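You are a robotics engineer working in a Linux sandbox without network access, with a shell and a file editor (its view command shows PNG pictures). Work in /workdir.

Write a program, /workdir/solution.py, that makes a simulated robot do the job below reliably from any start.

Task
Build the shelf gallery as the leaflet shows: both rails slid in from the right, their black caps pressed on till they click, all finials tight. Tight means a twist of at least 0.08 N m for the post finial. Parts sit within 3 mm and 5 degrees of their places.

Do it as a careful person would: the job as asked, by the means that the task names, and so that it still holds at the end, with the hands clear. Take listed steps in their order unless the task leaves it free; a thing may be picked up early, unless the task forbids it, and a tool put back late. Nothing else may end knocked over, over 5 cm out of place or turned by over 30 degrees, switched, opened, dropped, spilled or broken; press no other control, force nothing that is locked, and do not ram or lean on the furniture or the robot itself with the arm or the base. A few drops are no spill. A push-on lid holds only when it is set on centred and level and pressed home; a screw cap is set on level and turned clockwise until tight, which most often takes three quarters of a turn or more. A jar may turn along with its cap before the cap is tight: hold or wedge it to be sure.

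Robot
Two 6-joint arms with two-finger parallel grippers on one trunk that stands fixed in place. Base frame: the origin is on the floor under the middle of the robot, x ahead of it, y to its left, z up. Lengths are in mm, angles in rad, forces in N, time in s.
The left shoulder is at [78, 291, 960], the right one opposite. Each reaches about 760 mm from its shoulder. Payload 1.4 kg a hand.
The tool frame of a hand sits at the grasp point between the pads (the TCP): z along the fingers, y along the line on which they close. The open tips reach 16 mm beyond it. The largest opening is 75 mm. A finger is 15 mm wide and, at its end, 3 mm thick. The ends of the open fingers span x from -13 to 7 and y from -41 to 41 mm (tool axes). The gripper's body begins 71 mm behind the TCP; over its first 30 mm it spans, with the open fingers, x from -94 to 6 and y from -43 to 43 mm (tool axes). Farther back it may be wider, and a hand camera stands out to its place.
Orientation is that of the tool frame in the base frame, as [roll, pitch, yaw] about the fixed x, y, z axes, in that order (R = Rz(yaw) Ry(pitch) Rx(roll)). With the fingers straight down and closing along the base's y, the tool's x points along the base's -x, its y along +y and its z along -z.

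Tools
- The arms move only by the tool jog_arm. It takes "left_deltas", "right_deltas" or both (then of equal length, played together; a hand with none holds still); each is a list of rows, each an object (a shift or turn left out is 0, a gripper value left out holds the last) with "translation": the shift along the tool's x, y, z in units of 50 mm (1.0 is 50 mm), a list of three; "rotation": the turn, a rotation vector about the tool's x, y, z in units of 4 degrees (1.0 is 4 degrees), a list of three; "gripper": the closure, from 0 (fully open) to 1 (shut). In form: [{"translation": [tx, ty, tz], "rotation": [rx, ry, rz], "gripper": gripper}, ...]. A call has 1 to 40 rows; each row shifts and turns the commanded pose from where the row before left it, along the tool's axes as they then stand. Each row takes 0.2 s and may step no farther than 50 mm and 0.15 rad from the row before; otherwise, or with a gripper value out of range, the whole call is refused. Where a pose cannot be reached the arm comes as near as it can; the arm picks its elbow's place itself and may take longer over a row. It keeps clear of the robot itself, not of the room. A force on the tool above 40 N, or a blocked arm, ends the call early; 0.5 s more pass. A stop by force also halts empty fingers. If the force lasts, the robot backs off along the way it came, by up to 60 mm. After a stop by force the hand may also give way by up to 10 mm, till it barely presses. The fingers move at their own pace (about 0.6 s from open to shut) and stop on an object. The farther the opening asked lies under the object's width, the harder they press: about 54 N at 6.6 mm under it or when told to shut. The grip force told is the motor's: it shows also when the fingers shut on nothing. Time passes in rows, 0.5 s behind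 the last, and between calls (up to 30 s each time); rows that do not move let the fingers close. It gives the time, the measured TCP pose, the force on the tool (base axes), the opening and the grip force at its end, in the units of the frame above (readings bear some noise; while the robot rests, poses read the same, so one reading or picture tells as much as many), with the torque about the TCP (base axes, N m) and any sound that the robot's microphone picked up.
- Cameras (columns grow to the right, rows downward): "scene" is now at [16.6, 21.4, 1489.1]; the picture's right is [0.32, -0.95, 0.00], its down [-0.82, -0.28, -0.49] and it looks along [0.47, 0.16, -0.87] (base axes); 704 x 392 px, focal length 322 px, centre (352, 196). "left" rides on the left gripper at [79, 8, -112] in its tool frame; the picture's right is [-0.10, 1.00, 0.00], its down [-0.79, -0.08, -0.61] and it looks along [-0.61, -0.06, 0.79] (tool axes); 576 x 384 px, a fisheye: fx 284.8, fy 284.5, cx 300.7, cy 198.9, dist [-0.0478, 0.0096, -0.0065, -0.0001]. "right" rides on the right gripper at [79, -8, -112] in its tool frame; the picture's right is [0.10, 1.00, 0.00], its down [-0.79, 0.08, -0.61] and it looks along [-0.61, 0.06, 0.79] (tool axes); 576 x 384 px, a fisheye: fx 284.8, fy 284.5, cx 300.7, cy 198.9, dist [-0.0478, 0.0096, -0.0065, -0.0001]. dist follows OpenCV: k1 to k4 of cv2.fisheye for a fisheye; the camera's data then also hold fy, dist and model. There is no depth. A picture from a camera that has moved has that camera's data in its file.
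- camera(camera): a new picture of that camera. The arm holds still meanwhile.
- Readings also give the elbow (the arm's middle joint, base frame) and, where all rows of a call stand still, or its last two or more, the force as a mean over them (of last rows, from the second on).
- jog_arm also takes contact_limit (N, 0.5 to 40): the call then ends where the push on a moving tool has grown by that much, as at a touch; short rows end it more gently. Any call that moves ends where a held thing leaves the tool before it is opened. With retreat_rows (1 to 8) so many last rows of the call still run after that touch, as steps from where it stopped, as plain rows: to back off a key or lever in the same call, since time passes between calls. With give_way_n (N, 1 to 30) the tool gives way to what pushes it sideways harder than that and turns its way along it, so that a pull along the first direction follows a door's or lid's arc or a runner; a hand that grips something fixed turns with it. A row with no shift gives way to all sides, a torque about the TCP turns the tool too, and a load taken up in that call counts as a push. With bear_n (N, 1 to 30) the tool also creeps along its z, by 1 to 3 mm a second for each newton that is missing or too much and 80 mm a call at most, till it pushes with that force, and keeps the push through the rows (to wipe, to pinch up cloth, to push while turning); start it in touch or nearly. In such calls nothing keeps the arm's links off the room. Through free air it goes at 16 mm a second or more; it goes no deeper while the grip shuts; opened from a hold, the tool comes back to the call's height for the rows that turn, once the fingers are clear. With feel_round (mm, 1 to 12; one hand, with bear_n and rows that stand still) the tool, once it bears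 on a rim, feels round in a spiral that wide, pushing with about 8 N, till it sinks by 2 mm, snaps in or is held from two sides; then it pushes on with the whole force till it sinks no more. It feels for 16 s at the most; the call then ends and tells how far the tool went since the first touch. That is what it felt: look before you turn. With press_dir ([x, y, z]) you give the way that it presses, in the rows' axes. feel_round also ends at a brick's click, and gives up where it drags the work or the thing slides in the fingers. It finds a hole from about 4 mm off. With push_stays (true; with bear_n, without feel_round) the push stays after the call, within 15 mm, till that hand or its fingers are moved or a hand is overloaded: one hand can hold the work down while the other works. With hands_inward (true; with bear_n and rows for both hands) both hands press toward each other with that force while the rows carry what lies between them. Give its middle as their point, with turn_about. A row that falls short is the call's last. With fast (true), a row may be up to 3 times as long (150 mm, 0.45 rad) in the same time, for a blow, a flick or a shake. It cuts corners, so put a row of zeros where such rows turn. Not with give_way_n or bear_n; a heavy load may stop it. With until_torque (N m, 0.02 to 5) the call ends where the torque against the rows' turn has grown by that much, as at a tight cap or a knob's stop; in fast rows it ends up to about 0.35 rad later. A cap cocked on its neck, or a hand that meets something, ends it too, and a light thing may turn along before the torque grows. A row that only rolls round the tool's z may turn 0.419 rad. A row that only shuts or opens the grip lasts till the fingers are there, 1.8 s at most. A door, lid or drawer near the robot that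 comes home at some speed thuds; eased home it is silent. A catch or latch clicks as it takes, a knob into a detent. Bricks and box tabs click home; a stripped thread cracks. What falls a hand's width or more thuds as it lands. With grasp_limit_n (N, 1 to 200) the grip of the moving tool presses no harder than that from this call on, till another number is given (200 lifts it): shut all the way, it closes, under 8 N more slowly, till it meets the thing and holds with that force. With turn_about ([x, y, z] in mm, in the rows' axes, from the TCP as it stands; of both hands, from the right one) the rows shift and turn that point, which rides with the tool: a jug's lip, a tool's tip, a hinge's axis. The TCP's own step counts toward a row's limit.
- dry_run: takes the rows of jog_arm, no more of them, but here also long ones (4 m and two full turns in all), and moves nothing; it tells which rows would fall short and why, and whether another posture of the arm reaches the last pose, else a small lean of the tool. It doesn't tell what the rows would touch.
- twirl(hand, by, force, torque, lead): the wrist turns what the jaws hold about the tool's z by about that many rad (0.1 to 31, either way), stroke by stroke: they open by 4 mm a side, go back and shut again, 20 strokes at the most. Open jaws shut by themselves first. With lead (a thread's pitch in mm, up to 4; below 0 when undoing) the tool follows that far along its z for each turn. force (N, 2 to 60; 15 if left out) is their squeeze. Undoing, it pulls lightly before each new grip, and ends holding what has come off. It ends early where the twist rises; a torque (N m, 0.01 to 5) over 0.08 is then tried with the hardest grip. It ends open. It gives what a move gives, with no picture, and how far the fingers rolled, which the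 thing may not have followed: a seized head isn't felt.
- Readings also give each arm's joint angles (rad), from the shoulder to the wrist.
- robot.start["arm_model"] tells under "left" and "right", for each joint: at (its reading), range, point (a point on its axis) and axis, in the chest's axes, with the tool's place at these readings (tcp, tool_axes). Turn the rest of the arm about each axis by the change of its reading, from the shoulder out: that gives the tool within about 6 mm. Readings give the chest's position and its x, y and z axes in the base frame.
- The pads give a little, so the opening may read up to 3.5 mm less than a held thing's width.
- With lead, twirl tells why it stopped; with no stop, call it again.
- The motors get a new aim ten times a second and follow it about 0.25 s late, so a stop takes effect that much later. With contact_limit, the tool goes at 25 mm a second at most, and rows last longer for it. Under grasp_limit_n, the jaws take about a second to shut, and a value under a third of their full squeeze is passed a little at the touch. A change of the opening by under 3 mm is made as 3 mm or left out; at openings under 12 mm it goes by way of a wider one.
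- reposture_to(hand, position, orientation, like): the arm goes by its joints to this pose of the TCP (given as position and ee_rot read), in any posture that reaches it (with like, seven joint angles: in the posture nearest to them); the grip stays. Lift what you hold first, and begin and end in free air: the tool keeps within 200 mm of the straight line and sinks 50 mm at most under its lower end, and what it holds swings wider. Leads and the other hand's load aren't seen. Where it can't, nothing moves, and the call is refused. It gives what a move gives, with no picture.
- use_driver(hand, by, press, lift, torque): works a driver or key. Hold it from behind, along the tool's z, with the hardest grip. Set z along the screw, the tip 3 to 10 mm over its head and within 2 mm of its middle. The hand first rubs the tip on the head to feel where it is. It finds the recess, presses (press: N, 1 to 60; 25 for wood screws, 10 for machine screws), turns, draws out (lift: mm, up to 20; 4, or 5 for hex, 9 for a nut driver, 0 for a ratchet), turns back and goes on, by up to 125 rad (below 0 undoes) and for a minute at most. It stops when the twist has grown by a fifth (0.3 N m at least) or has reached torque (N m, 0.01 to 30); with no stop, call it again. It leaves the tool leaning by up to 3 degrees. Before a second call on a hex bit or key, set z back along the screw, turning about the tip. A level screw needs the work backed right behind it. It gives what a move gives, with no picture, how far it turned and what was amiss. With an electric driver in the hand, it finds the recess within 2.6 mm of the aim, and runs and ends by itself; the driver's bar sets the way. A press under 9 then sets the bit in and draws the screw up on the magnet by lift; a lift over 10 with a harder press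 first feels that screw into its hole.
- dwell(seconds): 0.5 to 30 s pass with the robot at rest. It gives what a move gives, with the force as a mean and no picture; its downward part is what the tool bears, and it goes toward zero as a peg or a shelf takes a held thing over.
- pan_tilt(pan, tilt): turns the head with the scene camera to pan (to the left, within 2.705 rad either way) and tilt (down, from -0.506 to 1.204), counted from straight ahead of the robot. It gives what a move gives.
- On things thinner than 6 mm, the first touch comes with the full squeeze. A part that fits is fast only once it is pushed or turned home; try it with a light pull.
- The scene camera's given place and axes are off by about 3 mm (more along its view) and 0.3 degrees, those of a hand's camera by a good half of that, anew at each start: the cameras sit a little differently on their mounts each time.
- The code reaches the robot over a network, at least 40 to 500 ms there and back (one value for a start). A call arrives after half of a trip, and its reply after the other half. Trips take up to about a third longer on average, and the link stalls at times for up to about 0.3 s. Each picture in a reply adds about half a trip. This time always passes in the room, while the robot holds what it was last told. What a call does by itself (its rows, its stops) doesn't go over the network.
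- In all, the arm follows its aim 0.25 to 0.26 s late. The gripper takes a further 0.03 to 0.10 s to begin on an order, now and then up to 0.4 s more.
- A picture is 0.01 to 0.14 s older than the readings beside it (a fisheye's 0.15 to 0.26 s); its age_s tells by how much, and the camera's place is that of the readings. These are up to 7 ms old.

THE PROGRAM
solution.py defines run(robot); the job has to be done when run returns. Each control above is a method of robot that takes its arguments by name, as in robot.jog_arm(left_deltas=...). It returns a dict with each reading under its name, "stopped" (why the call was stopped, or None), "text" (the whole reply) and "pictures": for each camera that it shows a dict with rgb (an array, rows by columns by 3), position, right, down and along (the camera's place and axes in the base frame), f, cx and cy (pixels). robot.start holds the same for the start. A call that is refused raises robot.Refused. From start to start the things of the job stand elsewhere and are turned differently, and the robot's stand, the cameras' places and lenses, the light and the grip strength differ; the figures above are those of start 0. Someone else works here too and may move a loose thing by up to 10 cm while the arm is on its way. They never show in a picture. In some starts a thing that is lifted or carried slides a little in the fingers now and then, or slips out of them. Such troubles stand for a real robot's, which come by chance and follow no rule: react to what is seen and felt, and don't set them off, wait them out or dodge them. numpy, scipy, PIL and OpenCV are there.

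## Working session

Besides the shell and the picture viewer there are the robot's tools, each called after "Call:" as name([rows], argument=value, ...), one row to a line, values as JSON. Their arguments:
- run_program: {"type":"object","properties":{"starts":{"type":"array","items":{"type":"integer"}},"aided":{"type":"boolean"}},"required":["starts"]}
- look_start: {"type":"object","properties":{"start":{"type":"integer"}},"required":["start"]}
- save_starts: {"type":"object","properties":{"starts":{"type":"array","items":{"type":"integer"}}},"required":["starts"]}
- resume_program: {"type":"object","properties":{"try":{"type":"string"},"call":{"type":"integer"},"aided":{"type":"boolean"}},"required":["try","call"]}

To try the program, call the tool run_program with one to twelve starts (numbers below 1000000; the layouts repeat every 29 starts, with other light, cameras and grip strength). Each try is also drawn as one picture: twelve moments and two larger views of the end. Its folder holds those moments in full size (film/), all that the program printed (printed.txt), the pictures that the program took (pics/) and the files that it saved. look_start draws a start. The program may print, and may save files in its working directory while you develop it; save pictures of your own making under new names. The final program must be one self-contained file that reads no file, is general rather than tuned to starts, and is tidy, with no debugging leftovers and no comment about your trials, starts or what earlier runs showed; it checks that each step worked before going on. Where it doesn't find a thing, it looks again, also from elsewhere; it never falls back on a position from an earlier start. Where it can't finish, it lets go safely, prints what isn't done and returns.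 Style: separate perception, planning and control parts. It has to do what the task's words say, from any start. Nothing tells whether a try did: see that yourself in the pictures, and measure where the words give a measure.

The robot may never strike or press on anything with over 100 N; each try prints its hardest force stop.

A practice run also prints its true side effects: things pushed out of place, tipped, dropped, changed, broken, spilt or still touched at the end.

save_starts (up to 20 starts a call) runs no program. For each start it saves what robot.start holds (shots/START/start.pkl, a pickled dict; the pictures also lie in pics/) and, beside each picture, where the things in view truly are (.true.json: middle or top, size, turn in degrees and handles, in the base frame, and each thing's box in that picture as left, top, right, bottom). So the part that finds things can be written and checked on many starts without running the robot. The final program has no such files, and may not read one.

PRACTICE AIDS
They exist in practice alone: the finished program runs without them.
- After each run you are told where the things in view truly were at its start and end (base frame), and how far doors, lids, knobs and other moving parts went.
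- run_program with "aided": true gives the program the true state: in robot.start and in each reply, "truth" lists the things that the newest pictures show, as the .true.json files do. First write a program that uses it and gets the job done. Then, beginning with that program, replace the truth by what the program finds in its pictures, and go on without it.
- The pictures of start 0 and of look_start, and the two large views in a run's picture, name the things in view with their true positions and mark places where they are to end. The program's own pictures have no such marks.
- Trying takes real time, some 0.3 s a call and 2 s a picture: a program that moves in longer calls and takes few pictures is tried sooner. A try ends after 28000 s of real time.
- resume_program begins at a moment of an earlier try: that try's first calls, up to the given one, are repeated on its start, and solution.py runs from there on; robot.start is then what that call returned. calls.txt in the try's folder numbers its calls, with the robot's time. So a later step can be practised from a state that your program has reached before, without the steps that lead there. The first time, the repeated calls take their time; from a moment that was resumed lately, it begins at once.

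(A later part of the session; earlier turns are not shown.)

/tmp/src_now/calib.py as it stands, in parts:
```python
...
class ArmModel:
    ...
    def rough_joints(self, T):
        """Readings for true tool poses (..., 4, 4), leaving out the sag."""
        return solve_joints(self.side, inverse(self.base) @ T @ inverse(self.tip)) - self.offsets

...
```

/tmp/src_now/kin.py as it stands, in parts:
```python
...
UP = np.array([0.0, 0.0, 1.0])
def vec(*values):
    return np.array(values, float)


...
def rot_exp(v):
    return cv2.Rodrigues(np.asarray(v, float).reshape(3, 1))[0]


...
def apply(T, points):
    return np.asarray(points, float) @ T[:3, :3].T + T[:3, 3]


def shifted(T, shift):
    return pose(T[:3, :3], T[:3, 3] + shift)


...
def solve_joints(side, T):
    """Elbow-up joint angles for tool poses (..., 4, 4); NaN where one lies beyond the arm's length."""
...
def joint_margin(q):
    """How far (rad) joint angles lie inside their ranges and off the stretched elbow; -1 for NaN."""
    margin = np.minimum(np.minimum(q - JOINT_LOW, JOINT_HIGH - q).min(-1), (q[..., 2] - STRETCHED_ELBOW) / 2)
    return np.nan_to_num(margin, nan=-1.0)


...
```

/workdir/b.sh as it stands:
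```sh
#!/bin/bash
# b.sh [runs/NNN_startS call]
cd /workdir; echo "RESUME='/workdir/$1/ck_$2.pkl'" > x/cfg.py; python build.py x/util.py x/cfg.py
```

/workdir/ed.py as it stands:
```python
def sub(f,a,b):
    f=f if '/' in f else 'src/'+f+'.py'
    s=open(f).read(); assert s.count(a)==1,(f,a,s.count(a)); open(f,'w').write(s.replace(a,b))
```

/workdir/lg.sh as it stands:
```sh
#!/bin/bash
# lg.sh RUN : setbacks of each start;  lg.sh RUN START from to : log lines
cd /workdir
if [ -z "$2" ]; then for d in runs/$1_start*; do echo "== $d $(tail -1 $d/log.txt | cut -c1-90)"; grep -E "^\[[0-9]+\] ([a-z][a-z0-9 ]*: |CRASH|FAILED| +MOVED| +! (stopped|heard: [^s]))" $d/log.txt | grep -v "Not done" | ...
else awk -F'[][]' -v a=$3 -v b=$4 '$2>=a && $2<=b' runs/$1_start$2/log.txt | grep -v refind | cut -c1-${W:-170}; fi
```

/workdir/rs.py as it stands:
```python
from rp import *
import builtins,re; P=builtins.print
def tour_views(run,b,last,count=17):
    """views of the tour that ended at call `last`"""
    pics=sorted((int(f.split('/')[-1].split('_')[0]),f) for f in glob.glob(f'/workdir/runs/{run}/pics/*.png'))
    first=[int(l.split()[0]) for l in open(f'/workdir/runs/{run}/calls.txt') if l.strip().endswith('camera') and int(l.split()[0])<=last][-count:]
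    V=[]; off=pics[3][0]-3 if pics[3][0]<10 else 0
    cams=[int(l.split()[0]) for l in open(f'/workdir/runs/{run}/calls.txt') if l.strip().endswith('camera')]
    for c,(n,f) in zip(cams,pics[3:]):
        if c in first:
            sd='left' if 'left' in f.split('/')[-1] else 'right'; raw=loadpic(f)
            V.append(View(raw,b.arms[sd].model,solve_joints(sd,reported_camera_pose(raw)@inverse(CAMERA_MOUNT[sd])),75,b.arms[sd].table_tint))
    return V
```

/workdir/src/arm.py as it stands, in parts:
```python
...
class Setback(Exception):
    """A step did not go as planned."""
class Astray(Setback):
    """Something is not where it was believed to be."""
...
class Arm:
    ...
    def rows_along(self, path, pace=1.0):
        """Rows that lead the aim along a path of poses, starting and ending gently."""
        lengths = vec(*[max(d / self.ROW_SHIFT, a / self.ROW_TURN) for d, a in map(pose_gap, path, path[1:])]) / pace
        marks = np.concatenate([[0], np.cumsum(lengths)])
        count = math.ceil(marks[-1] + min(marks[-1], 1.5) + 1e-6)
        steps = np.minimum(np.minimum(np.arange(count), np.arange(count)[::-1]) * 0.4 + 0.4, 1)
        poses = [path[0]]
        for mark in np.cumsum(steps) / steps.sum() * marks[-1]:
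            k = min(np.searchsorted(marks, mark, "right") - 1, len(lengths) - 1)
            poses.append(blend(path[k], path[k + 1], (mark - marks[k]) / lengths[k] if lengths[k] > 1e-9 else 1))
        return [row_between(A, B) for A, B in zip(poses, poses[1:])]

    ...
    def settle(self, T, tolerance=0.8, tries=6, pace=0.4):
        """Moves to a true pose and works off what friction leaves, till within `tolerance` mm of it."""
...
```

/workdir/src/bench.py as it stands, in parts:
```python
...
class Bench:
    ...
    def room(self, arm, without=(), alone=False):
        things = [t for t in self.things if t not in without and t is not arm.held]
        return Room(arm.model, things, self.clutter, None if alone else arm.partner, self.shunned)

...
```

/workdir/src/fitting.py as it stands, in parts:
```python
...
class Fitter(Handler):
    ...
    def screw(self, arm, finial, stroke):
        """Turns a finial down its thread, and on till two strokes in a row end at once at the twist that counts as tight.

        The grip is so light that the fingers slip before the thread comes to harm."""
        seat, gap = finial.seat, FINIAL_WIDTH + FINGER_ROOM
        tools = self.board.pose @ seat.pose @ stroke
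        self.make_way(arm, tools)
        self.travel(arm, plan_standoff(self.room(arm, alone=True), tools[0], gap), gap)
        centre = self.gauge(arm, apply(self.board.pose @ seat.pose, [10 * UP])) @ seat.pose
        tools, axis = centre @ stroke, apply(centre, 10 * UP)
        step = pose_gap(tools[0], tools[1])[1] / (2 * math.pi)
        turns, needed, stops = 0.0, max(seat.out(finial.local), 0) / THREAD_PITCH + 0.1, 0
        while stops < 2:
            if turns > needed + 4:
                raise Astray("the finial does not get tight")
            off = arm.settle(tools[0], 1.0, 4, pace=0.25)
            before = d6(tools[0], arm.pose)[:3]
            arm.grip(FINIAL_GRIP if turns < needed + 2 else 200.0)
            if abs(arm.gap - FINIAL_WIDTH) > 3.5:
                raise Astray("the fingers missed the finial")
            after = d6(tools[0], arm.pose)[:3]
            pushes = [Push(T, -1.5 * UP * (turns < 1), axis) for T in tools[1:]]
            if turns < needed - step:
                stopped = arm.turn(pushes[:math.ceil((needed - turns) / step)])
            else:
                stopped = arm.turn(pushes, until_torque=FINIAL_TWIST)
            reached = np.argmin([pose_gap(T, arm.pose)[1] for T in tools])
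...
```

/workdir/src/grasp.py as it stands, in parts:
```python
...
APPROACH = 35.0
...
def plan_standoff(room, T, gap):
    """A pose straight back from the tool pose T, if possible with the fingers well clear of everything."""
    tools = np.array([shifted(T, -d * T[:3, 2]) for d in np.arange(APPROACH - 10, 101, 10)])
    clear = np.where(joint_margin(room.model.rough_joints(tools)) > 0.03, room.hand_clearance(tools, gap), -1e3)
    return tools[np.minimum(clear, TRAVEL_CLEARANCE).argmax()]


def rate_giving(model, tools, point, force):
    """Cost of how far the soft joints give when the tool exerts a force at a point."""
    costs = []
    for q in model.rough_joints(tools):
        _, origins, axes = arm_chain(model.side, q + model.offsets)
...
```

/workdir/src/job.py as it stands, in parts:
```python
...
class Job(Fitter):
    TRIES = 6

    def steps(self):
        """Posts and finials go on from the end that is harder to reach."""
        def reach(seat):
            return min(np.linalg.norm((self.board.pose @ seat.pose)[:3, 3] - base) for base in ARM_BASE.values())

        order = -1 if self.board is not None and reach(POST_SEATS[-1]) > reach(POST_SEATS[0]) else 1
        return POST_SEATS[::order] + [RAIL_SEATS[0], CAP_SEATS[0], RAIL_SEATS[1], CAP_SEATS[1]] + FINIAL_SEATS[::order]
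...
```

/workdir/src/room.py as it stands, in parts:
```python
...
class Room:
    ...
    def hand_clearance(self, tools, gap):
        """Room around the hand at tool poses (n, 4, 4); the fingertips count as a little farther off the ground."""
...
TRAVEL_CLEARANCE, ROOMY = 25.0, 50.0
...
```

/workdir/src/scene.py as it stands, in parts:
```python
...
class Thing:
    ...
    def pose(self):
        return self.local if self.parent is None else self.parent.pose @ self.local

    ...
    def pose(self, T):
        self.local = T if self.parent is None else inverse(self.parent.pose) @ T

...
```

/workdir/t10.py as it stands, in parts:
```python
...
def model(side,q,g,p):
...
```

View /workdir/v/a.png

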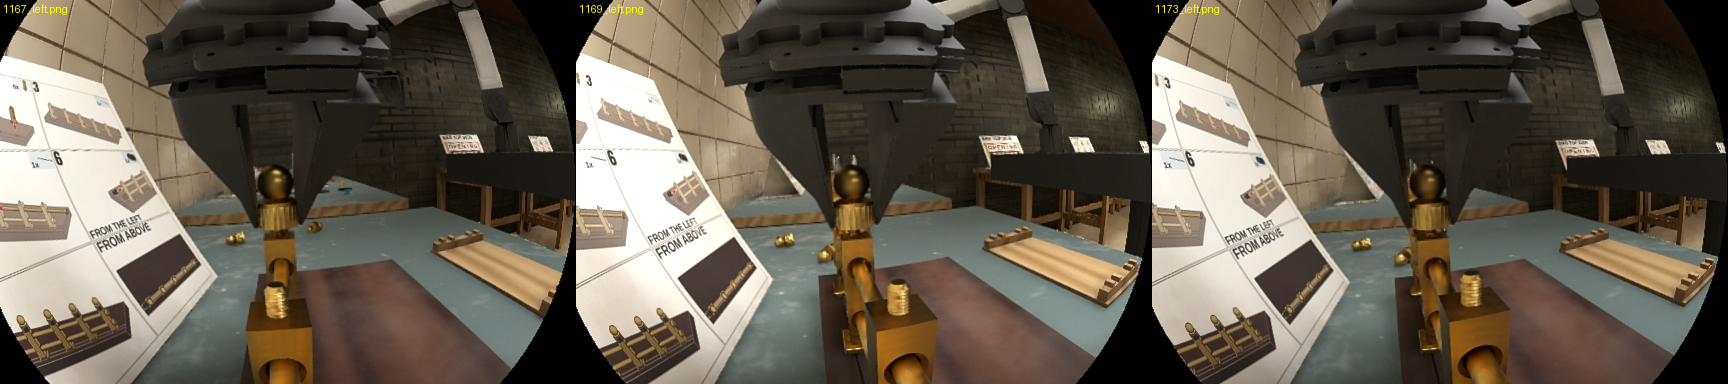

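```bash
cd /workdir; ./lg.sh 047 60 1180 1225; ./lg.sh 047 112 215 262; ./lg.sh 047 101 318 365;  ./lg.sh 047 112 1175 1215; ./lg.sh 047 112 1615 1690
```

```text
[1182]    on top 1.6853213954803294
[1199]     #94 sight_held r board 0.79/1277 [ 1.   1.2  3.4  0.1  0.  -0. ] finial 0.72/75 [ 0.1  0.2 -0.2 -0.5  0.6  0. ] cams 2.2 3.6
[1199]     # held err [0.4 1.  0.6]
[1199]    set on [-0.1 -0.2  6.5] sunk 2.5
[1201] finial 2: a pose lies out of reach
[1201] SETBACK in <lambda> fit_finial set_on_stud let_go move joints_for
[1205] finial 2: a pose lies out of reach
[1205] SETBACK in rec2 recover clear move joints_for
[1209] finial 2: a pose lies out of reach
[1209] SETBACK in rec2 recover clear move joints_for
[216]     #23 sight_held l board 0.82/649 [-0.4 -0.5 -0.2 -0.   0.3 -0.2] post 0.82/126 [ 2.  -0.1 -2.   0.1  0.1  0.3] cams 1.5
[216]     # held err [-0.7 -0.9 -0.5]
[219]    post in [-0.1  0.3  2.1  0.   0.5  0.3]
[220]    post [-2.5  0.5  2.6  0.2  0.1 -0.1]
[227]     #24 sight_in_seat l board 0.81/307 [ 0.5 -0.3 -0.3 -0.   0.2 -0.3] post 0.90/118 [-0.5 -0.3  0.1  0.2 -0.2  0.8] cams
[227]     #25 sight_in_seat l board 0.79/312 [ 0.5 -0.3 -0.3 -0.   0.2 -0.3] post 0.50/126 [-0.4 -0.2  1.3  0.1 -0.1  1. ] cams
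[227]     #26 sight_in_seat l board 0.80/307 [ 0.5 -0.3 -0.3 -0.   0.2 -0.3] post 0.90/118 [-0.5 -0.3 -3.9  0.2 -0.2  0.7] cams
[227]   inspect post 3 0.1 TRUE [-0.5  0.3  0.4] yaw 1 tilt 0 board [556.0, 264.0]
[227] DONE post 3 t=491 TRUE [-0.5  0.3  0.4] yaw 1 tilt 0 board [556.0, 264.0]
[227]   take post upright [694.4 503.1 779.4] left lean 67 (np.float64(16.0),)
[232]     #27 sight_lying l post 0.94/98 [ 2.4  1.6 -1.   0.1  0.3  0.9] cams
[234] post 4: a pose lies out of reach
[234] SETBACK in <lambda> fit_post fetch take2 take settle joints_for
[239]   take post upright [696.8 504.7 778.4] left lean 73 (np.float64(16.0),)
[243]     #28 sight_lying l post 0.94/98 [ 0.4 -1.3 -0.7  0.   0.1  0.1] cams
[250]    grip [ 6.7  1.8  1.2 -0.   0.5  0.6] gap 15.9
[262]     #29 sight_held l board 0.81/722 [-0.5 -1.2 -2.2  0.2  0.5  0. ] post 0.80/147 [ 0.7 -0.1 -0.8  0.1  0.4 -0.2] cams 2.4
[262]     # held err [ 0.4 -1.7 -0.7]
[320]    hold 46.43510311292695 lean 52 [-0.8  0.5 -0.  -0.  -0.1 -0.1] 7.0
[328]    slipped on [-9.7  0.  -6.8  0.3 -0.2 -0.7] False backing [-1.5  2.3  0.5 -0.3 -0.2 -0. ]
[336] cap of the lower rail: the cap does not go over the rail's tip
[336] SETBACK in <lambda> fit_cap
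[349]     #45 sight_held l board 0.85/417 [-3.1  0.5 -1.6 -0.   0.2  0.3] cap 0.85/32 [ 0.   0.  -0.1 -0.2 -0.5 -0.1] cams 3.7
[349]     # held err [ 0.8 -0.2 -0. ]
[353]     #46 gauge r board 0.82/314 [ 1.9  0.6 -1.1 -0.2  0.2 -0.1] cams
[358]    hold 64.56489688707305 lean 48 [ 0.6 -1.3  0.5  0.2  0.1  0.1] 7.3
[364]    slipped on [-4.6 -0.  -4.2 -0.3 -0.2 -0.1] True backing [ 2.5 -2.2  0.4  0.5  0.6 -0.2]
[365]    pressed 6.0 9.0 [-1.9 -0.3  0.6] [ 1.  -0.5 -1.9] [-7.2 -0.5 -0.9] [9.4 0.1 0.8]
[1180]    on top 2.7840268581331173
[1188]     #87 sight_held l board 0.83/749 [ 1.1  0.2 -0.1  0.1  0.1 -0.1] finial 0.37/25 [ 0.5 -0.2  0.1  0.2 -2.1 -0. ] cams
[1188]     # held err [-3.8 -6.1  2.9]
[1190] finial 3: the finial is not in the hand as thought
[1190] SETBACK in <lambda> fit_finial set_on_stud gauge
[1204]     #88 sight_held l board 0.79/1171 [ 0.2  0.  -0.2  0.1  0.2  0.1] finial 0.74/29 [ 0.3 -0.1 -2.1  0.2  1.6  0.4] cams 1.8
[1204]     # held err [ 0.3 -0.4  0.3]
[1208]    on top 1.96737741646875
[1626]   set down finial lying [308.4 275.5 740. ]
[1626]   take finial lying [308.4 275.5 740. ] left lean 36 (np.float64(20.4),)
[1630]     #103 sight_lying l finial 0.84/41 [ 3.2 -5.6  1.1  0.1 -0.   1.1] cams
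[1630]    MOVED finial 6.6 [-0.7 -5.9 -3.3 -1.1 -0.1 -0.1]
[1634]    grip [ 0.5  3.4  0.6 -0.3  0.2 -0.1] gap 20.0
[1649]     #104 sight_held l board 0.75/1585 [ 2.3 -0.6  0.4  0.2  0.2 -0.3] finial 0.45/44 [ 1.6  0.4 -0.2 -0.4  2.2 -0.2] cams 1.2 1.3
[1649]     # held err [-0.6 -0.8  0.4]
[1656]    on top 1.1238779046970393
[1664]     #105 sight_held l board 0.72/488 [ 1.3 -0.6  1.3  0.3  0.  -0.1] finial 0.39/20 [ 0.1 -0.1  0.1  0.2  0.4  0.1] cams
[1664]     # held err [-1.1 -1.   0.1]
[1666] finial 5: the finial is not in the hand as thought
[1666] SETBACK in <lambda> fit_finial set_on_stud gauge
[1684]     #106 sight_held l board 0.77/1824 [ 0.2  0.3 -1.2  0.2  0.3 -0. ] finial 0.71/34 [-0.2 -0.6 -1.4  0.5 -0.7  0.6] cams 2.1 3.7
[1684]     # held err [-0.2  0.6  0.3]
```

```bash
cd /workdir && python - <<'EOF'
from ed import *
sub('grasp','''    """A pose straight back from the tool pose T, if possible with the fingers well clear of everything."""
    tools = np.array([shifted(T, -d * T[:3, 2]) for d in np.arange(APPROACH - 10, 101, 10)])
    clear = np.where(joint_margin(room.model.rough_joints(tools)) > 0.03, room.hand_clearance(tools, gap), -1e3)
    return tools[np.minimum(clear, TRAVEL_CLEARANCE).argmax()]
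''','''    """A pose straight back from the tool pose T, if possible with the fingers well clear of everything.

    It is turned a little where the joints' ranges call for that."""
    for turn in [np.zeros(3)] + [angle * axis for angle in (0.05, -0.05, 0.1, -0.1, 0.2, -0.2) for axis in np.eye(3)]:
        tools = np.array([T @ pose(rot_exp(turn), -back * UP) for back in np.arange(APPROACH - 10, 101, 10)])
        tools = tools[joint_margin(room.model.rough_joints(tools)) > 0.03]
        if len(tools):
            return tools[np.minimum(room.hand_clearance(tools, gap), TRAVEL_CLEARANCE).argmax()]
    return T
''')
sub('arm','''        lengths = vec(*[max(d / self.ROW_SHIFT, a / self.ROW_TURN) for d, a in map(pose_gap, path, path[1:])]) / pace
''','''        shifts, turns = np.array(list(map(pose_gap, path, path[1:]))).T
        bends = np.nan_to_num(np.abs(np.diff(solve_joints(self.side, np.array(path)), axis=0)).max(1))
        lengths = np.maximum(shifts / self.ROW_SHIFT, np.maximum(turns, bends) / self.ROW_TURN) / pace
''')
sub('fitting','''        tools, axis = centre @ stroke, apply(centre, 10 * UP)
''','''        tools, axis = centre @ stroke, apply(centre, 10 * UP)
        tools = tools[joint_margin(arm.model.rough_joints(tools)) > 0.01]
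        if len(tools) < 2:
            raise Setback("no way to turn the finial")
''')
sub('fitting','''            off = arm.settle(tools[0], 1.0, 4, pace=0.25)
''','''            off = arm.settle(tools[0], 1.0, 4, pace=0.25)
            if off > 6:
                raise Astray("the fingers are held off the finial")
''')
sub('job','TRIES = 6','TRIES = 8')
EOF
grep -n "def turn" -A8 src/arm.py; ./b.sh; (timeout 500 python t_dry.py cap 30 2 > v/dry_cap.txt 2>&1 &  timeout 500 python t_dry.py rail 30 2 > v/dry_rail.txt 2>&1; wait); cat v/dry_cap.txt v/dry_rail.txt | cut -c1-250
```

```text
220:    def turn(self, pushes, **limit):
221-        """Goes through the pushes; returns whether that ended early, at a limit of the torque against the turn."""
222-        aims = [self.aim_for(self.joints_for(push.tool), push.wrench) for push in pushes]
223-        stop = self.play(self.rows_along([self.aim] + aims) + [{}], **limit)
224-        if stop and "torque grew" not in stop:
225-            raise Setback(stop)
226-        return bool(stop)
227-
228-    def relax(self):
2887 lines
5 ok 041_start47 cap of the lower rail [337.8 -54.  743.6] axis 49 onboard [-197.  147.] near 4 43s haul r lying@[ 500. -253.] <a cap had to be dr> take r lying@[ 404. -217.] take r
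16 ok 047_start86 cap of the upper rail [536.6 155.1 761.6] axis 60 onboard [ 46. -24.] near 10 38s haul l lying@[478. 371.] <a cap had to be dr> take l lying@[ 334. -217.] take r
3 FAIL 044_start83 upper rail [669.1 192.1 736. ] axis 96 onboard [ -10. -122.] near 35 5s <no way to bring a >
17 FAIL 041_start47 upper rail [663.4 310.5 736. ] axis -94 onboard [ 175. -170.] near 99 4s <no way to bring a >
22 FAIL 044_start79 upper rail [664.6 587.9 736. ] axis -92 onboard [-460.  143.] near 183 4s <no way to bring a >
failed 3 of 30
```

Call:
run_program(starts=[84,68,115,62,64,66,74], aided=true)

```text
start 84: the program ran to its end; ended at 4275 s after 2039 calls; force stops 0; side effects: none; picture: runs/051_start84/film.png
truly, at the start (base frame, mm): oak shelf board middle [525.0, 183.0, 742.0], turned -91.0 degrees; gallery post middle [602.0, 549.0, 778.0], turned -17.0 degrees; gallery post middle [494.0, 439.0, 740.0], turned -136.0 degrees; gallery post middle [634.0, 247.0, 778.0], turned 88.0 degrees; gallery post middle [280.0, 340.0, 778.0], turned -161.0 degrees; gallery post middle [411.0, 275.0, 778.0], turned -102.0 degrees; gallery rail middle [314.0, 63.0, 750.0], turned -178.0 degrees; gallery rail middle [364.0, 65.0, 750.0], turned -178.0 degrees; post finial middle [483.0, -64.0, 740.0], turned -100.0 degrees; post finial middle [587.0, -188.0, 740.0], turned 24.0 degrees; post finial middle [440.0, -190.0, 740.0], turned 43.0 degrees; post finial middle [633.0, 19.0, 740.0], turned -171.0 degrees; post finial middle [633.0, -120.0, 740.0], turned 143.0 degrees; rail end cap middle [294.0, 405.0, 746.0], turned 175.0 degrees; rail end cap middle [344.0, 400.0, 746.0], turned 175.0 degrees; rail rest middle [340.0, 60.0, 740.0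], turned -88.0 degrees
truly, at the end (base frame, mm): oak shelf board middle [524.0, 184.0, 742.0], turned -92.0 degrees; gallery post middle [481.0, 266.0, 785.0], turned -95.0 degrees; gallery post middle [483.0, 346.0, 785.0], turned -95.0 degrees; gallery post middle [479.0, 186.0, 785.0], turned 86.0 degrees; gallery post middle [477.0, 106.0, 785.0], turned -92.0 degrees; gallery post middle [475.0, 26.0, 785.0], turned -92.0 degrees; gallery rail middle [479.0, 191.0, 807.0], turned 178.0 degrees; gallery rail middle [479.0, 191.0, 775.0], turned -1.0 degrees; post finial middle [477.0, 106.0, 840.0], turned 160.0 degrees; post finial middle [481.0, 266.0, 840.0], turned -152.0 degrees; post finial middle [475.0, 26.0, 840.0], turned 176.0 degrees; post finial middle [483.0, 346.0, 840.0], turned -136.0 degrees; post finial middle [479.0, 186.0, 840.0], turned -138.0 degrees; end cap rest middle [320.0, 402.0, 735.0], turned -95.0 degrees; post holder middle [419.0, 530.0, 742.0], turned -69.0 degrees
[2039] The shelf gallery is built.

start 68: the program ran to its end; ended at 3120 s after 1605 calls; force stops 0; side effects: none; picture: runs/051_start68/film.png
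truly, at the start (base frame, mm): oak shelf board middle [446.0, 73.0, 742.0], turned -87.0 degrees; gallery post middle [622.0, 330.0, 778.0], turned -90.0 degrees; gallery post middle [265.0, 260.0, 778.0], turned -141.0 degrees; gallery post middle [620.0, 468.0, 778.0], turned -38.0 degrees; gallery post middle [208.0, 305.0, 778.0], turned 178.0 degrees; gallery post middle [557.0, 317.0, 778.0], turned 118.0 degrees; gallery rail middle [224.0, 35.0, 750.0], turned -180.0 degrees; gallery rail middle [274.0, 36.0, 750.0], turned -180.0 degrees; post finial middle [409.0, -251.0, 740.0], turned -176.0 degrees; post finial middle [375.0, -213.0, 740.0], turned 0.0 degrees; post finial middle [344.0, -264.0, 740.0], turned 121.0 degrees; post finial middle [524.0, -195.0, 746.0], turned 114.0 degrees; post finial middle [606.0, -267.0, 740.0], turned 63.0 degrees; rail end cap middle [299.0, 323.0, 746.0], turned 177.0 degrees; rail end cap middle [349.0, 320.0, 746.0], turned 177.0 degrees; rail rest middle [250.0, 32.0, 740.0], turned -90.0 degrees
truly, at the end (base frame, mm): oak shelf board middle [446.0, 74.0, 742.0], turned -87.0 degrees; gallery post middle [398.0, 152.0, 785.0], turned -90.0 degrees; gallery post middle [406.0, -8.0, 785.0], turned 93.0 degrees; gallery post middle [394.0, 231.0, 785.0], turned -87.0 degrees; gallery post middle [402.0, 71.0, 785.0], turned 90.0 degrees; gallery post middle [410.0, -88.0, 785.0], turned 93.0 degrees; gallery rail middle [402.0, 77.0, 807.0], turned -177.0 degrees; gallery rail middle [402.0, 77.0, 775.0], turned -177.0 degrees; post finial middle [398.0, 152.0, 840.0], turned 164.0 degrees; post finial middle [406.0, -8.0, 840.0], turned -179.0 degrees; post finial middle [410.0, -88.0, 840.0], turned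 165.0 degrees; post finial middle [402.0, 71.0, 840.0], turned 18.0 degrees; post finial middle [394.0, 231.0, 840.0], turned -136.0 degrees; rail end cap middle [393.0, 256.0, 775.0], turned -177.0 degrees; rail end cap middle [392.0, 256.0, 807.0], turned 3.0 degrees; post holder middle [400.0, 455.0, 742.0], turned -90.0 degrees
[1605] The shelf gallery is built.

start 115: the program ran to its end; ended at 4127 s after 1908 calls; force stops 0; side effects: none; picture: runs/051_start115/film.png
truly, at the start (base frame, mm): oak shelf board middle [511.0, 109.0, 742.0], turned 92.0 degrees; gallery post middle [552.0, 608.0, 778.0], turned -104.0 degrees; gallery post middle [341.0, 250.0, 778.0], turned 140.0 degrees; gallery post middle [626.0, 342.0, 778.0], turned 17.0 degrees; gallery post middle [290.0, 220.0, 778.0], turned 137.0 degrees; gallery post middle [313.0, 483.0, 778.0], turned 64.0 degrees; gallery rail middle [292.0, -45.0, 750.0], turned -175.0 degrees; gallery rail middle [342.0, -40.0, 750.0], turned -175.0 degrees; post finial middle [428.0, -170.0, 740.0], turned 124.0 degrees; post finial middle [578.0, -195.0, 740.0], turned 49.0 degrees; post finial middle [341.0, -288.0, 740.0], turned 58.0 degrees; post finial middle [649.0, -279.0, 740.0], turned 12.0 degrees; post finial middle [485.0, -347.0, 740.0], turned -91.0 degrees; rail end cap middle [260.0, 354.0, 746.0], turned -157.0 degrees; rail end cap middle [306.0, 373.0, 746.0], turned -157.0 degrees; rail rest middle [318.0, -46.0, 740.0], turned -85.0 degrees
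truly, at the end (base frame, mm): oak shelf board middle [512.0, 108.0, 742.0], turned 92.0 degrees; gallery post middle [552.0, 270.0, 785.0], turned -90.0 degrees; gallery post middle [557.0, 109.0, 785.0], turned 90.0 degrees; gallery post middle [554.0, 189.0, 785.0], turned -90.0 degrees; gallery post middle [561.0, -50.0, 785.0], turned 90.0 degrees; gallery post middle [559.0, 30.0, 785.0], turned 89.0 degrees; gallery rail middle [556.0, 105.0, 807.0], turned 2.0 degrees; gallery rail middle [557.0, 105.0, 775.0], turned 2.0 degrees; post finial middle [561.0, -50.0, 840.0], turned -170.0 degrees; post finial middle [554.0, 189.0, 840.0], turned -126.0 degrees; post finial middle [559.0, 30.0, 840.0], turned 163.0 degrees; post finial middle [552.0, 270.0, 840.0], turned 171.0 degrees; post finial middle [557.0, 109.0, 840.0], turned -146.0 degrees; rail end cap middle [562.0, -74.0, 807.0], turned -178.0 degrees; rail end cap middle [562.0, -74.0, 775.0], turned 2.0 degrees; end cap rest middle [285.0, 362.0, 735.0], turned -68.0 degrees
[1908] The shelf gallery is built.

start 62: the program ran to its end; ended at 3558 s after 1594 calls; force stops 0; side effects: none; picture: runs/051_start62/film.png
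truly, at the start (base frame, mm): oak shelf board middle [503.0, 129.0, 742.0], turned -68.0 degrees; gallery post middle [554.0, 485.0, 778.0], turned -10.0 degrees; gallery post middle [609.0, 413.0, 778.0], turned 58.0 degrees; gallery post middle [432.0, 640.0, 778.0], turned -24.0 degrees; gallery post middle [539.0, 435.0, 778.0], turned -70.0 degrees; gallery post middle [256.0, 262.0, 778.0], turned 106.0 degrees; gallery rail middle [271.0, 28.0, 750.0], turned 177.0 degrees; gallery rail middle [321.0, 26.0, 750.0], turned 177.0 degrees; post finial middle [488.0, -143.0, 740.0], turned 61.0 degrees; post finial middle [439.0, -254.0, 740.0], turned -99.0 degrees; post finial middle [506.0, -337.0, 740.0], turned -120.0 degrees; post finial middle [689.0, -80.0, 740.0], turned -77.0 degrees; post finial middle [604.0, -114.0, 740.0], turned 20.0 degrees; rail end cap middle [325.0, 393.0, 746.0], turned 171.0 degrees; rail end cap middle [375.0, 386.0, 746.0], turned 171.0 degrees; end cap rest middle [351.0, 389.0, 735.0], turned -99.0 degrees
truly, at the end (base frame, mm): oak shelf board middle [502.0, 129.0, 742.0], turned -68.0 degrees; gallery post middle [521.0, -35.0, 785.0], turned -68.0 degrees; gallery post middle [401.0, 261.0, 785.0], turned 111.0 degrees; gallery post middle [491.0, 38.0, 785.0], turned -70.0 degrees; gallery post middle [430.0, 187.0, 785.0], turned -69.0 degrees; gallery post middle [461.0, 112.0, 785.0], turned 109.0 degrees; gallery rail middle [459.0, 118.0, 775.0], turned -158.0 degrees; gallery rail middle [459.0, 118.0, 807.0], turned -158.0 degrees; post finial middle [430.0, 187.0, 840.0], turned -147.0 degrees; post finial middle [521.0, -35.0, 840.0], turned -168.0 degrees; post finial middle [491.0, 38.0, 840.0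], turned 176.0 degrees; post finial middle [461.0, 112.0, 840.0], turned -174.0 degrees; post finial middle [401.0, 261.0, 840.0], turned -148.0 degrees; rail end cap middle [391.0, 283.0, 807.0], turned -158.0 degrees; rail end cap middle [392.0, 283.0, 775.0], turned -158.0 degrees; end cap rest middle [352.0, 389.0, 735.0], turned -99.0 degrees
[1594] The shelf gallery is built.

start 64: the program ran to its end; ended at 3468 s after 1675 calls; force stops 0; side effects: none; picture: runs/051_start64/film.png
truly, at the start (base frame, mm): oak shelf board middle [415.0, 81.0, 742.0], turned -81.0 degrees; gallery post middle [201.0, 241.0, 778.0], turned 67.0 degrees; gallery post middle [217.0, 476.0, 778.0], turned -8.0 degrees; gallery post middle [380.0, 387.0, 778.0], turned -176.0 degrees; gallery post middle [497.0, 326.0, 778.0], turned -81.0 degrees; gallery post middle [264.0, 273.0, 778.0], turned 129.0 degrees; gallery rail middle [210.0, 24.0, 750.0], turned 179.0 degrees; gallery rail middle [260.0, 23.0, 750.0], turned 179.0 degrees; post finial middle [308.0, -178.0, 740.0], turned 11.0 degrees; post finial middle [405.0, -266.0, 740.0], turned 72.0 degrees; post finial middle [423.0, -200.0, 740.0], turned 74.0 degrees; post finial middle [652.0, -156.0, 740.0], turned 117.0 degrees; post finial middle [607.0, -280.0, 740.0], turned -151.0 degrees; rail end cap middle [210.0, 405.0, 746.0], turned 152.0 degrees; rail end cap middle [254.0, 382.0, 746.0], turned 152.0 degrees; rail rest middle [235.0, 20.0, 740.0], turned -91.0 degrees
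truly, at the end (base frame, mm): oak shelf board middle [416.0, 81.0, 742.0], turned -81.0 degrees; gallery post middle [347.0, 233.0, 785.0], turned 96.0 degrees; gallery post middle [359.0, 154.0, 785.0], turned -83.0 degrees; gallery post middle [371.0, 75.0, 785.0], turned 96.0 degrees; gallery post middle [395.0, -83.0, 785.0], turned -81.0 degrees; gallery post middle [383.0, -4.0, 785.0], turned 96.0 degrees; gallery rail middle [371.0, 81.0, 807.0], turned -171.0 degrees; gallery rail middle [371.0, 80.0, 775.0], turned -171.0 degrees; post finial middle [395.0, -83.0, 840.0], turned 134.0 degrees; post finial middle [383.0, -4.0, 840.0], turned -157.0 degrees; post finial middle [359.0, 154.0, 840.0], turned -143.0 degrees; post finial middle [371.0, 75.0, 840.0], turned -140.0 degrees; post finial middle [347.0, 233.0, 840.0], turned -125.0 degrees; rail end cap middle [344.0, 257.0, 775.0], turned -171.0 degrees; rail end cap middle [343.0, 257.0, 807.0], turned -171.0 degrees; end cap rest middle [231.0, 394.0, 735.0], turned -118.0 degrees
[1675] The shelf gallery is built.

start 66: the program ran to its end; ended at 3176 s after 1561 calls; force stops 0; side effects: none; picture: runs/051_start66/film.png
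truly, at the start (base frame, mm): oak shelf board middle [443.0, 186.0, 742.0], turned -88.0 degrees; gallery post middle [546.0, 429.0, 778.0], turned -80.0 degrees; gallery post middle [581.0, 283.0, 778.0], turned 81.0 degrees; gallery post middle [344.0, 618.0, 778.0], turned 85.0 degrees; gallery post middle [566.0, 355.0, 778.0], turned -121.0 degrees; gallery post middle [314.0, 330.0, 778.0], turned 69.0 degrees; gallery rail middle [245.0, 117.0, 750.0], turned 180.0 degrees; gallery rail middle [295.0, 117.0, 750.0], turned 180.0 degrees; post finial middle [530.0, -54.0, 740.0], turned -173.0 degrees; post finial middle [533.0, -131.0, 740.0], turned -162.0 degrees; post finial middle [537.0, -246.0, 740.0], turned 92.0 degrees; post finial middle [713.0, -135.0, 740.0], turned -123.0 degrees; post finial middle [533.0, -194.0, 740.0], turned -172.0 degrees; rail end cap middle [294.0, 503.0, 746.0], turned -159.0 degrees; rail end cap middle [340.0, 520.0, 746.0], turned -159.0 degrees; rail rest middle [270.0, 113.0, 740.0], turned -90.0 degrees
truly, at the end (base frame, mm): oak shelf board middle [443.0, 186.0, 742.0], turned -88.0 degrees; gallery post middle [398.0, 185.0, 785.0], turned -92.0 degrees; gallery post middle [392.0, 345.0, 785.0], turned 92.0 degrees; gallery post middle [401.0, 105.0, 785.0], turned -90.0 degrees; gallery post middle [395.0, 265.0, 785.0], turned -90.0 degrees; gallery post middle [403.0, 25.0, 785.0], turned -88.0 degrees; gallery rail middle [397.0, 190.0, 807.0], turned -178.0 degrees; gallery rail middle [398.0, 190.0, 775.0], turned -178.0 degrees; post finial middle [392.0, 345.0, 840.0], turned 145.0 degrees; post finial middle [395.0, 265.0, 840.0], turned -131.0 degrees; post finial middle [403.0, 25.0, 840.0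], turned -91.0 degrees; post finial middle [401.0, 105.0, 840.0], turned 173.0 degrees; post finial middle [398.0, 185.0, 840.0], turned -174.0 degrees; rail end cap middle [391.0, 369.0, 807.0], turned -178.0 degrees; end cap rest middle [318.0, 512.0, 735.0], turned -69.0 degrees; post holder middle [450.0, 555.0, 742.0], turned -90.0 degrees
[1561] The shelf gallery is built.

start 74: the program ran to its end; ended at 3070 s after 1379 calls; force stops 0; side effects: none; picture: runs/051_start74/film.png
truly, at the start (base frame, mm): oak shelf board middle [494.0, 10.0, 742.0], turned -91.0 degrees; gallery post middle [462.0, 259.0, 778.0], turned 124.0 degrees; gallery post middle [331.0, 312.0, 778.0], turned 133.0 degrees; gallery post middle [393.0, 479.0, 778.0], turned -44.0 degrees; gallery post middle [682.0, 208.0, 778.0], turned 146.0 degrees; gallery post middle [675.0, 121.0, 778.0], turned 162.0 degrees; gallery rail middle [322.0, 3.0, 750.0], turned 174.0 degrees; gallery rail middle [371.0, -2.0, 750.0], turned 174.0 degrees; post finial middle [429.0, -245.0, 740.0], turned 169.0 degrees; post finial middle [538.0, -269.0, 740.0], turned -73.0 degrees; post finial middle [375.0, -283.0, 740.0], turned 100.0 degrees; post finial middle [643.0, -162.0, 740.0], turned 12.0 degrees; post finial middle [671.0, -299.0, 740.0], turned -10.0 degrees; rail end cap middle [296.0, 229.0, 746.0], turned -168.0 degrees; rail end cap middle [345.0, 240.0, 746.0], turned -168.0 degrees; rail rest middle [347.0, -3.0, 740.0], turned -96.0 degrees
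truly, at the end (base frame, mm): oak shelf board middle [493.0, 11.0, 742.0], turned -91.0 degrees; gallery post middle [447.0, 12.0, 785.0], turned 87.0 degrees; gallery post middle [446.0, -68.0, 785.0], turned 86.0 degrees; gallery post middle [445.0, -148.0, 785.0], turned -91.0 degrees; gallery post middle [450.0, 172.0, 785.0], turned 87.0 degrees; gallery post middle [449.0, 92.0, 785.0], turned 86.0 degrees; gallery rail middle [448.0, 18.0, 807.0], turned 179.0 degrees; gallery rail middle [448.0, 18.0, 775.0], turned 179.0 degrees; post finial middle [447.0, 12.0, 840.0], turned 143.0 degrees; post finial middle [446.0, -68.0, 840.0], turned 166.0 degrees; post finial middle [445.0, -148.0, 840.0], turned -158.0 degrees; post finial middle [450.0, 172.0, 840.0], turned -150.0 degrees; post finial middle [449.0, 92.0, 840.0], turned 178.0 degrees; rail end cap middle [451.0, 196.0, 775.0], turned 179.0 degrees; rail end cap middle [450.0, 196.0, 807.0], turned 179.0 degrees; end cap rest middle [320.0, 234.0, 735.0], turned -78.0 degrees
[1379] The shelf gallery is built.
```

```bash
cd /workdir && N=16 ./lg.sh 051
```

```text
== runs/051_start115 [1908] The shelf gallery is built.
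[40]    MOVED post 6.2 [-0.4 -5.4  2.3  0.2 -0.5  0.4]
[705] finial 1: the fingers are held off the finial
[792] finial 1: the fingers are held off the finial
[1096] finial 2: the fingers are held off the finial
[1737]    MOVED finial 7.3 [-5.5 -1.3  1.   1.3 -5.9  0.1]
[1750]    MOVED finial 7.8 [ 7.7 -0.1 -1.4  0.2  0.2 -0.1]
== runs/051_start62 [1594] The shelf gallery is built.
== runs/051_start64 [1675] The shelf gallery is built.
[406]    MOVED cap 9.3 [-1.9 -5.2 -4.6  9.3 -7.2  1.2]
[439] cap of the lower rail: the cap did not snap on
[452]    MOVED cap 8.1 [ 1.4  2.2  7.4 -4.4  1.3 -0.7]
[488] cap of the lower rail: the cap did not snap on
== runs/051_start66 [1561] The shelf gallery is built.
== runs/051_start68 [1605] The shelf gallery is built.
[129] post 3: the post did not go into its socket
[226] lower rail: no clear way for the right arm
[232] lower rail: no clear way for the right arm
[553]    ! stopped in row 6 (left hand): the held thing left the tool; the commanded pose is now the measured one
[555] cap of the upper rail: the cap slipped out of the fingers
== runs/051_start74 [1379] The shelf gallery is built.
== runs/051_start84 [2039] The shelf gallery is built.
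[251] post 3: the post did not go into its socket
[514]    ! stopped in row 5 (right hand): the arm was blocked; the commanded pose is now the measured one
[522] cap of the lower rail: stopped in row 5 (right hand): the arm was blocked; the commanded pose is now the measured one
[563]    ! stopped in row 5 (right hand): the arm was blocked; the commanded pose is now the measured one
[696]    ! stopped in row 5 (right hand): the arm was blocked; the commanded pose is now the measured one
[704] cap of the upper rail: stopped in row 5 (right hand): the arm was blocked; the commanded pose is now the measured one
[743]    ! stopped in row 6 (right hand): the arm was blocked; the commanded pose is now the measured one
[751] cap of the upper rail: stopped in row 6 (right hand): the arm was blocked; the commanded pose is now the measured one
[882]    ! stopped in row 6 (right hand): the arm was blocked; the commanded pose is now the measured one
[942] finial 5: the fingers are held off the finial
[1137]    ! stopped in row 25 (left hand): the held thing left the tool; the commanded pose is now the measured one
[1139] finial 5: stopped in row 25 (left hand): the held thing left the tool; the commanded pose is now the measured one
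[1854]    MOVED finial 6.2 [-6.4  0.1 -1.5  0.1  1.4  0.1]
```

```bash
cd /workdir; f() { ./lg.sh 051 $1 $2 $3 | grep -v -E "head_evidence|sight_in_seat"; echo; }; f 115 690 706; f 115 780 793; f 115 1085 1097; f 84 495 570; f 84 680 885; f 84 925 945; f 84 1100 1145
```

```text
[705] finial 1: the fingers are held off the finial
[705] SETBACK in <lambda> fit_finial screw

[784] SURVEY {'board': 1, 'post holder': 1, 'rail rest': 1, 'cap rest': 1, 'rail': 2, 'post': 5, 'finial': 5, 'cap': 2} board [511.6 108.6] 91.7
[784]    stroke right 128 lean 42
[788]     #76 gauge r board 0.78/286 [ 1.2  0.6 -0.2 -0.1  0.4 -0.2] cams
[792] finial 1: the fingers are held off the finial
[792] SETBACK in <lambda> fit_finial screw

[1096] finial 2: the fingers are held off the finial
[1096] SETBACK in <lambda> fit_finial screw

[498]     #54 gauge r board 0.82/350 [-0.6 -0.1  1.9  0.3  0.5 -0.3] cams
[502]    hold 127.50000000000001 lean 68 [-1.   0.5  0.1  0.  -0.  -0.1] 7.4
[510]    slipped on [-8.   1.2 -5.7  0.6 -0.4  0. ] False backing [-1.9  0.3 -0.1  0.2 -0.3 -0.3]
[513]    pressed 6.0 9.0 [-3.9 -1.   0.5] [0.6 3.1 0.4] [-7.1 -0.2 -0.1] [8.6 0.9 1.4]
[514]    ! stopped in row 5 (right hand): the arm was blocked; the commanded pose is now the measured one
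[522] cap of the lower rail: stopped in row 5 (right hand): the arm was blocked; the commanded pose is now the measured one
[522] SETBACK in <lambda> fit_cap squeeze
[540]     #55 sight_held l board 0.88/739 [1.3 0.4 1.8 0.1 0.5 0.1] cap 0.88/34 [ 0.1  0.  -0.5 -0.1 -0.9  0.2] cams 1.9 2.0
[540]     # held err [ 0.  -1.7  0.3]
[544]     #56 gauge r board 0.81/351 [-0.3  0.1  1.3  0.3  0.4 -0.2] cams
[549]    hold 127.50000000000001 lean 68 [-0.1 -0.1  0.4 -0.   0.  -0.1] 7.4
[557]    slipped on [-10.8   2.1  -7.    0.6  -0.5  -0. ] False backing [-2.7 -0.5  0.5  0.1 -0.3 -0.2]
[560]    pressed 6.0 9.0 [-4.8 -0.5  0.4] [-0.1  4.4  0.6] [-7.1 -0.7  1.3] [7.4 0.8 1.5]
[561]    pressed 11.0 12.3 [-7.7 -0.3  1. ] [1.7 6.3 0.9] [-13.3  -0.    0.8] [12.2  0.6  2.1]
[562]    ! heard: snap
[562]    pressed 14.0 12.3 [-8.3 -0.8  1.5] [2.  6.3 0.9] [-15.9  -3.5   1.3] [14.5  0.4  1.9]
[563]    ! stopped in row 5 (right hand): the arm was blocked; the commanded pose is now the measured one

[682]     #70 sight_held l board 0.82/976 [-0.2 -0.8  1.5  0.   0.4  0.4] cap 0.82/23 [ 1.2 -0.1 -1.1  0.1  0.4 -0.2] cams 1.7
[682]     # held err [-0.  -2.4  0. ]
[686]     #71 gauge r board 0.86/316 [1.5 0.6 0.3 0.2 0.4 0.1] cams
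[690]    hold 43.94285540114965 lean 21 [ 0.8  0.1  0.5 -0.3  0.1 -0.1] 7.4
[694]    slipped on [-7.2  0.5 -2.4 -0.3  0.3 -0.1] True backing [-1.3 -0.7  0.5 -0.  -0.2 -0.1]
[695]    pressed 6.0 9.0 [-7.9 -0.6  0. ] [ 2.1  3.8 -0.9] [-7.8 -0.9 -1.1] [10.2  0.5 -0.2]
[696]    ! stopped in row 5 (right hand): the arm was blocked; the commanded pose is now the measured one
[704] cap of the upper rail: stopped in row 5 (right hand): the arm was blocked; the commanded pose is now the measured one
[704] SETBACK in <lambda> fit_cap squeeze
[722]     #72 sight_held l board 0.84/1748 [ 0.2 -0.3  1.1 -0.   0.5  0.2] cap 0.83/39 [ 0.1  0.1 -0.1 -0.1 -0.4 -0.3] cams 1.9 1.3
[722]     # held err [ 0.1 -2.4 -0.2]
[726]     #73 gauge r board 0.80/257 [-0.2 -0.5  1.2 -0.   0.1 -0.3] cams
[731]    hold 49.64152508037439 lean 69 [ 1.6  0.6  0.8 -0.1  0.3 -0. ] 7.4
[739]    slipped on [-11.5   1.2  -5.4   0.4  -0.6  -0.2] False backing [-1.8  0.1  1.3 -0.3 -0.4 -0.2]
[742]    pressed 6.0 9.0 [-4.5  0.5  0.4] [0.  3.9 0.2] [-7.7 -0.6  0.1] [7.1 1.4 0.1]
[743]    ! stopped in row 6 (right hand): the arm was blocked; the commanded pose is now the measured one
[751] cap of the upper rail: stopped in row 6 (right hand): the arm was blocked; the commanded pose is now the measured one
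[751] SETBACK in <lambda> fit_cap squeeze
[768]   set down cap lying [ 412.5 -121.   737.6]
[839] SURVEY {'board': 1, 'post holder': 1, 'rail rest': 1, 'cap rest': 1, 'rail': 2, 'post': 5, 'finial': 5, 'cap': 2} board [523.3 183.6] -92.0
[839]   take cap lying [ 411.4 -121.4  738.2] left lean 10 (np.float64(15.2),)
[843]     #76 sight_lying l cap 0.86/30 [ 1.7  0.3  0.7  0.  -0.  -0. ] cams
[850]    grip [ 0.4 -0.5 -0.4  0.1  0.2 -0.1] gap 15.0
[863]     #77 sight_held l board 0.82/1026 [ 1.2 -1.   0.9  0.2  0.3 -0. ] cap 0.88/24 [-2.  -0.1  0.1  0.3 -2.7  0.1] cams 2.6
[863]     # held err [-0.5 -2.1 -0.6]
[867]     #78 gauge r board 0.85/327 [ 0.3  1.2  1.1  0.3  0.3 -0. ] cams
[870]    hold 43.94285540114966 lean 21 [ 0.6 -0.1  1.8  0.2 -0.  -0. ] 7.4
[878]    slipped on [-10.5   0.6   2.6  -0.4   0.4  -0. ] False backing [-2.8 -0.5  2.4  0.5 -0.4 -0. ]
[881]    pressed 6.0 9.0 [-7.  -1.8 -0.8] [ 0.7  3.6 -1.8] [-6.8  0.6 -0.4] [10.1  0.3 -0.1]
[882]    ! heard: snap
[882]    ! stopped in row 6 (right hand): the arm was blocked; the commanded pose is now the measured one

[927]     #82 sight_held r board 0.75/446 [ 0.6  0.7 -0.2 -0.1  0.6  0. ] finial 0.91/17 [ 0.   0.  -0.   0.2 -0.6  0.5] cams
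[927]     # held err [0.2 1.9 0.5]
[927]    set on [-0.1  1.8  6.5] sunk 2.4
[930]    stroke right 168 lean 24
[936]   OFF right [ -0.1  -0.4  -0.2 -11.5   0.3  -0.1] goal [ 34.5  65.   26.1  83.3 -23.9 -89.3] [-3.9 -0.4 -1.7]
[938]     #83 gauge r board 0.75/387 [ 7.9  6.8 -3.8 -0.6  1.1  0.7] cams
[938]     #84 gauge r board 0.75/387 [ 2.1  1.  -3.5 -0.6  1.1  0.1] cams
[942] finial 5: the fingers are held off the finial
[942] SETBACK in <lambda> fit_finial screw

[1137]    ! stopped in row 25 (left hand): the held thing left the tool; the commanded pose is now the measured one
[1139] finial 5: stopped in row 25 (left hand): the held thing left the tool; the commanded pose is now the measured one
[1139] SETBACK in <lambda> fit_finial screw turn
```

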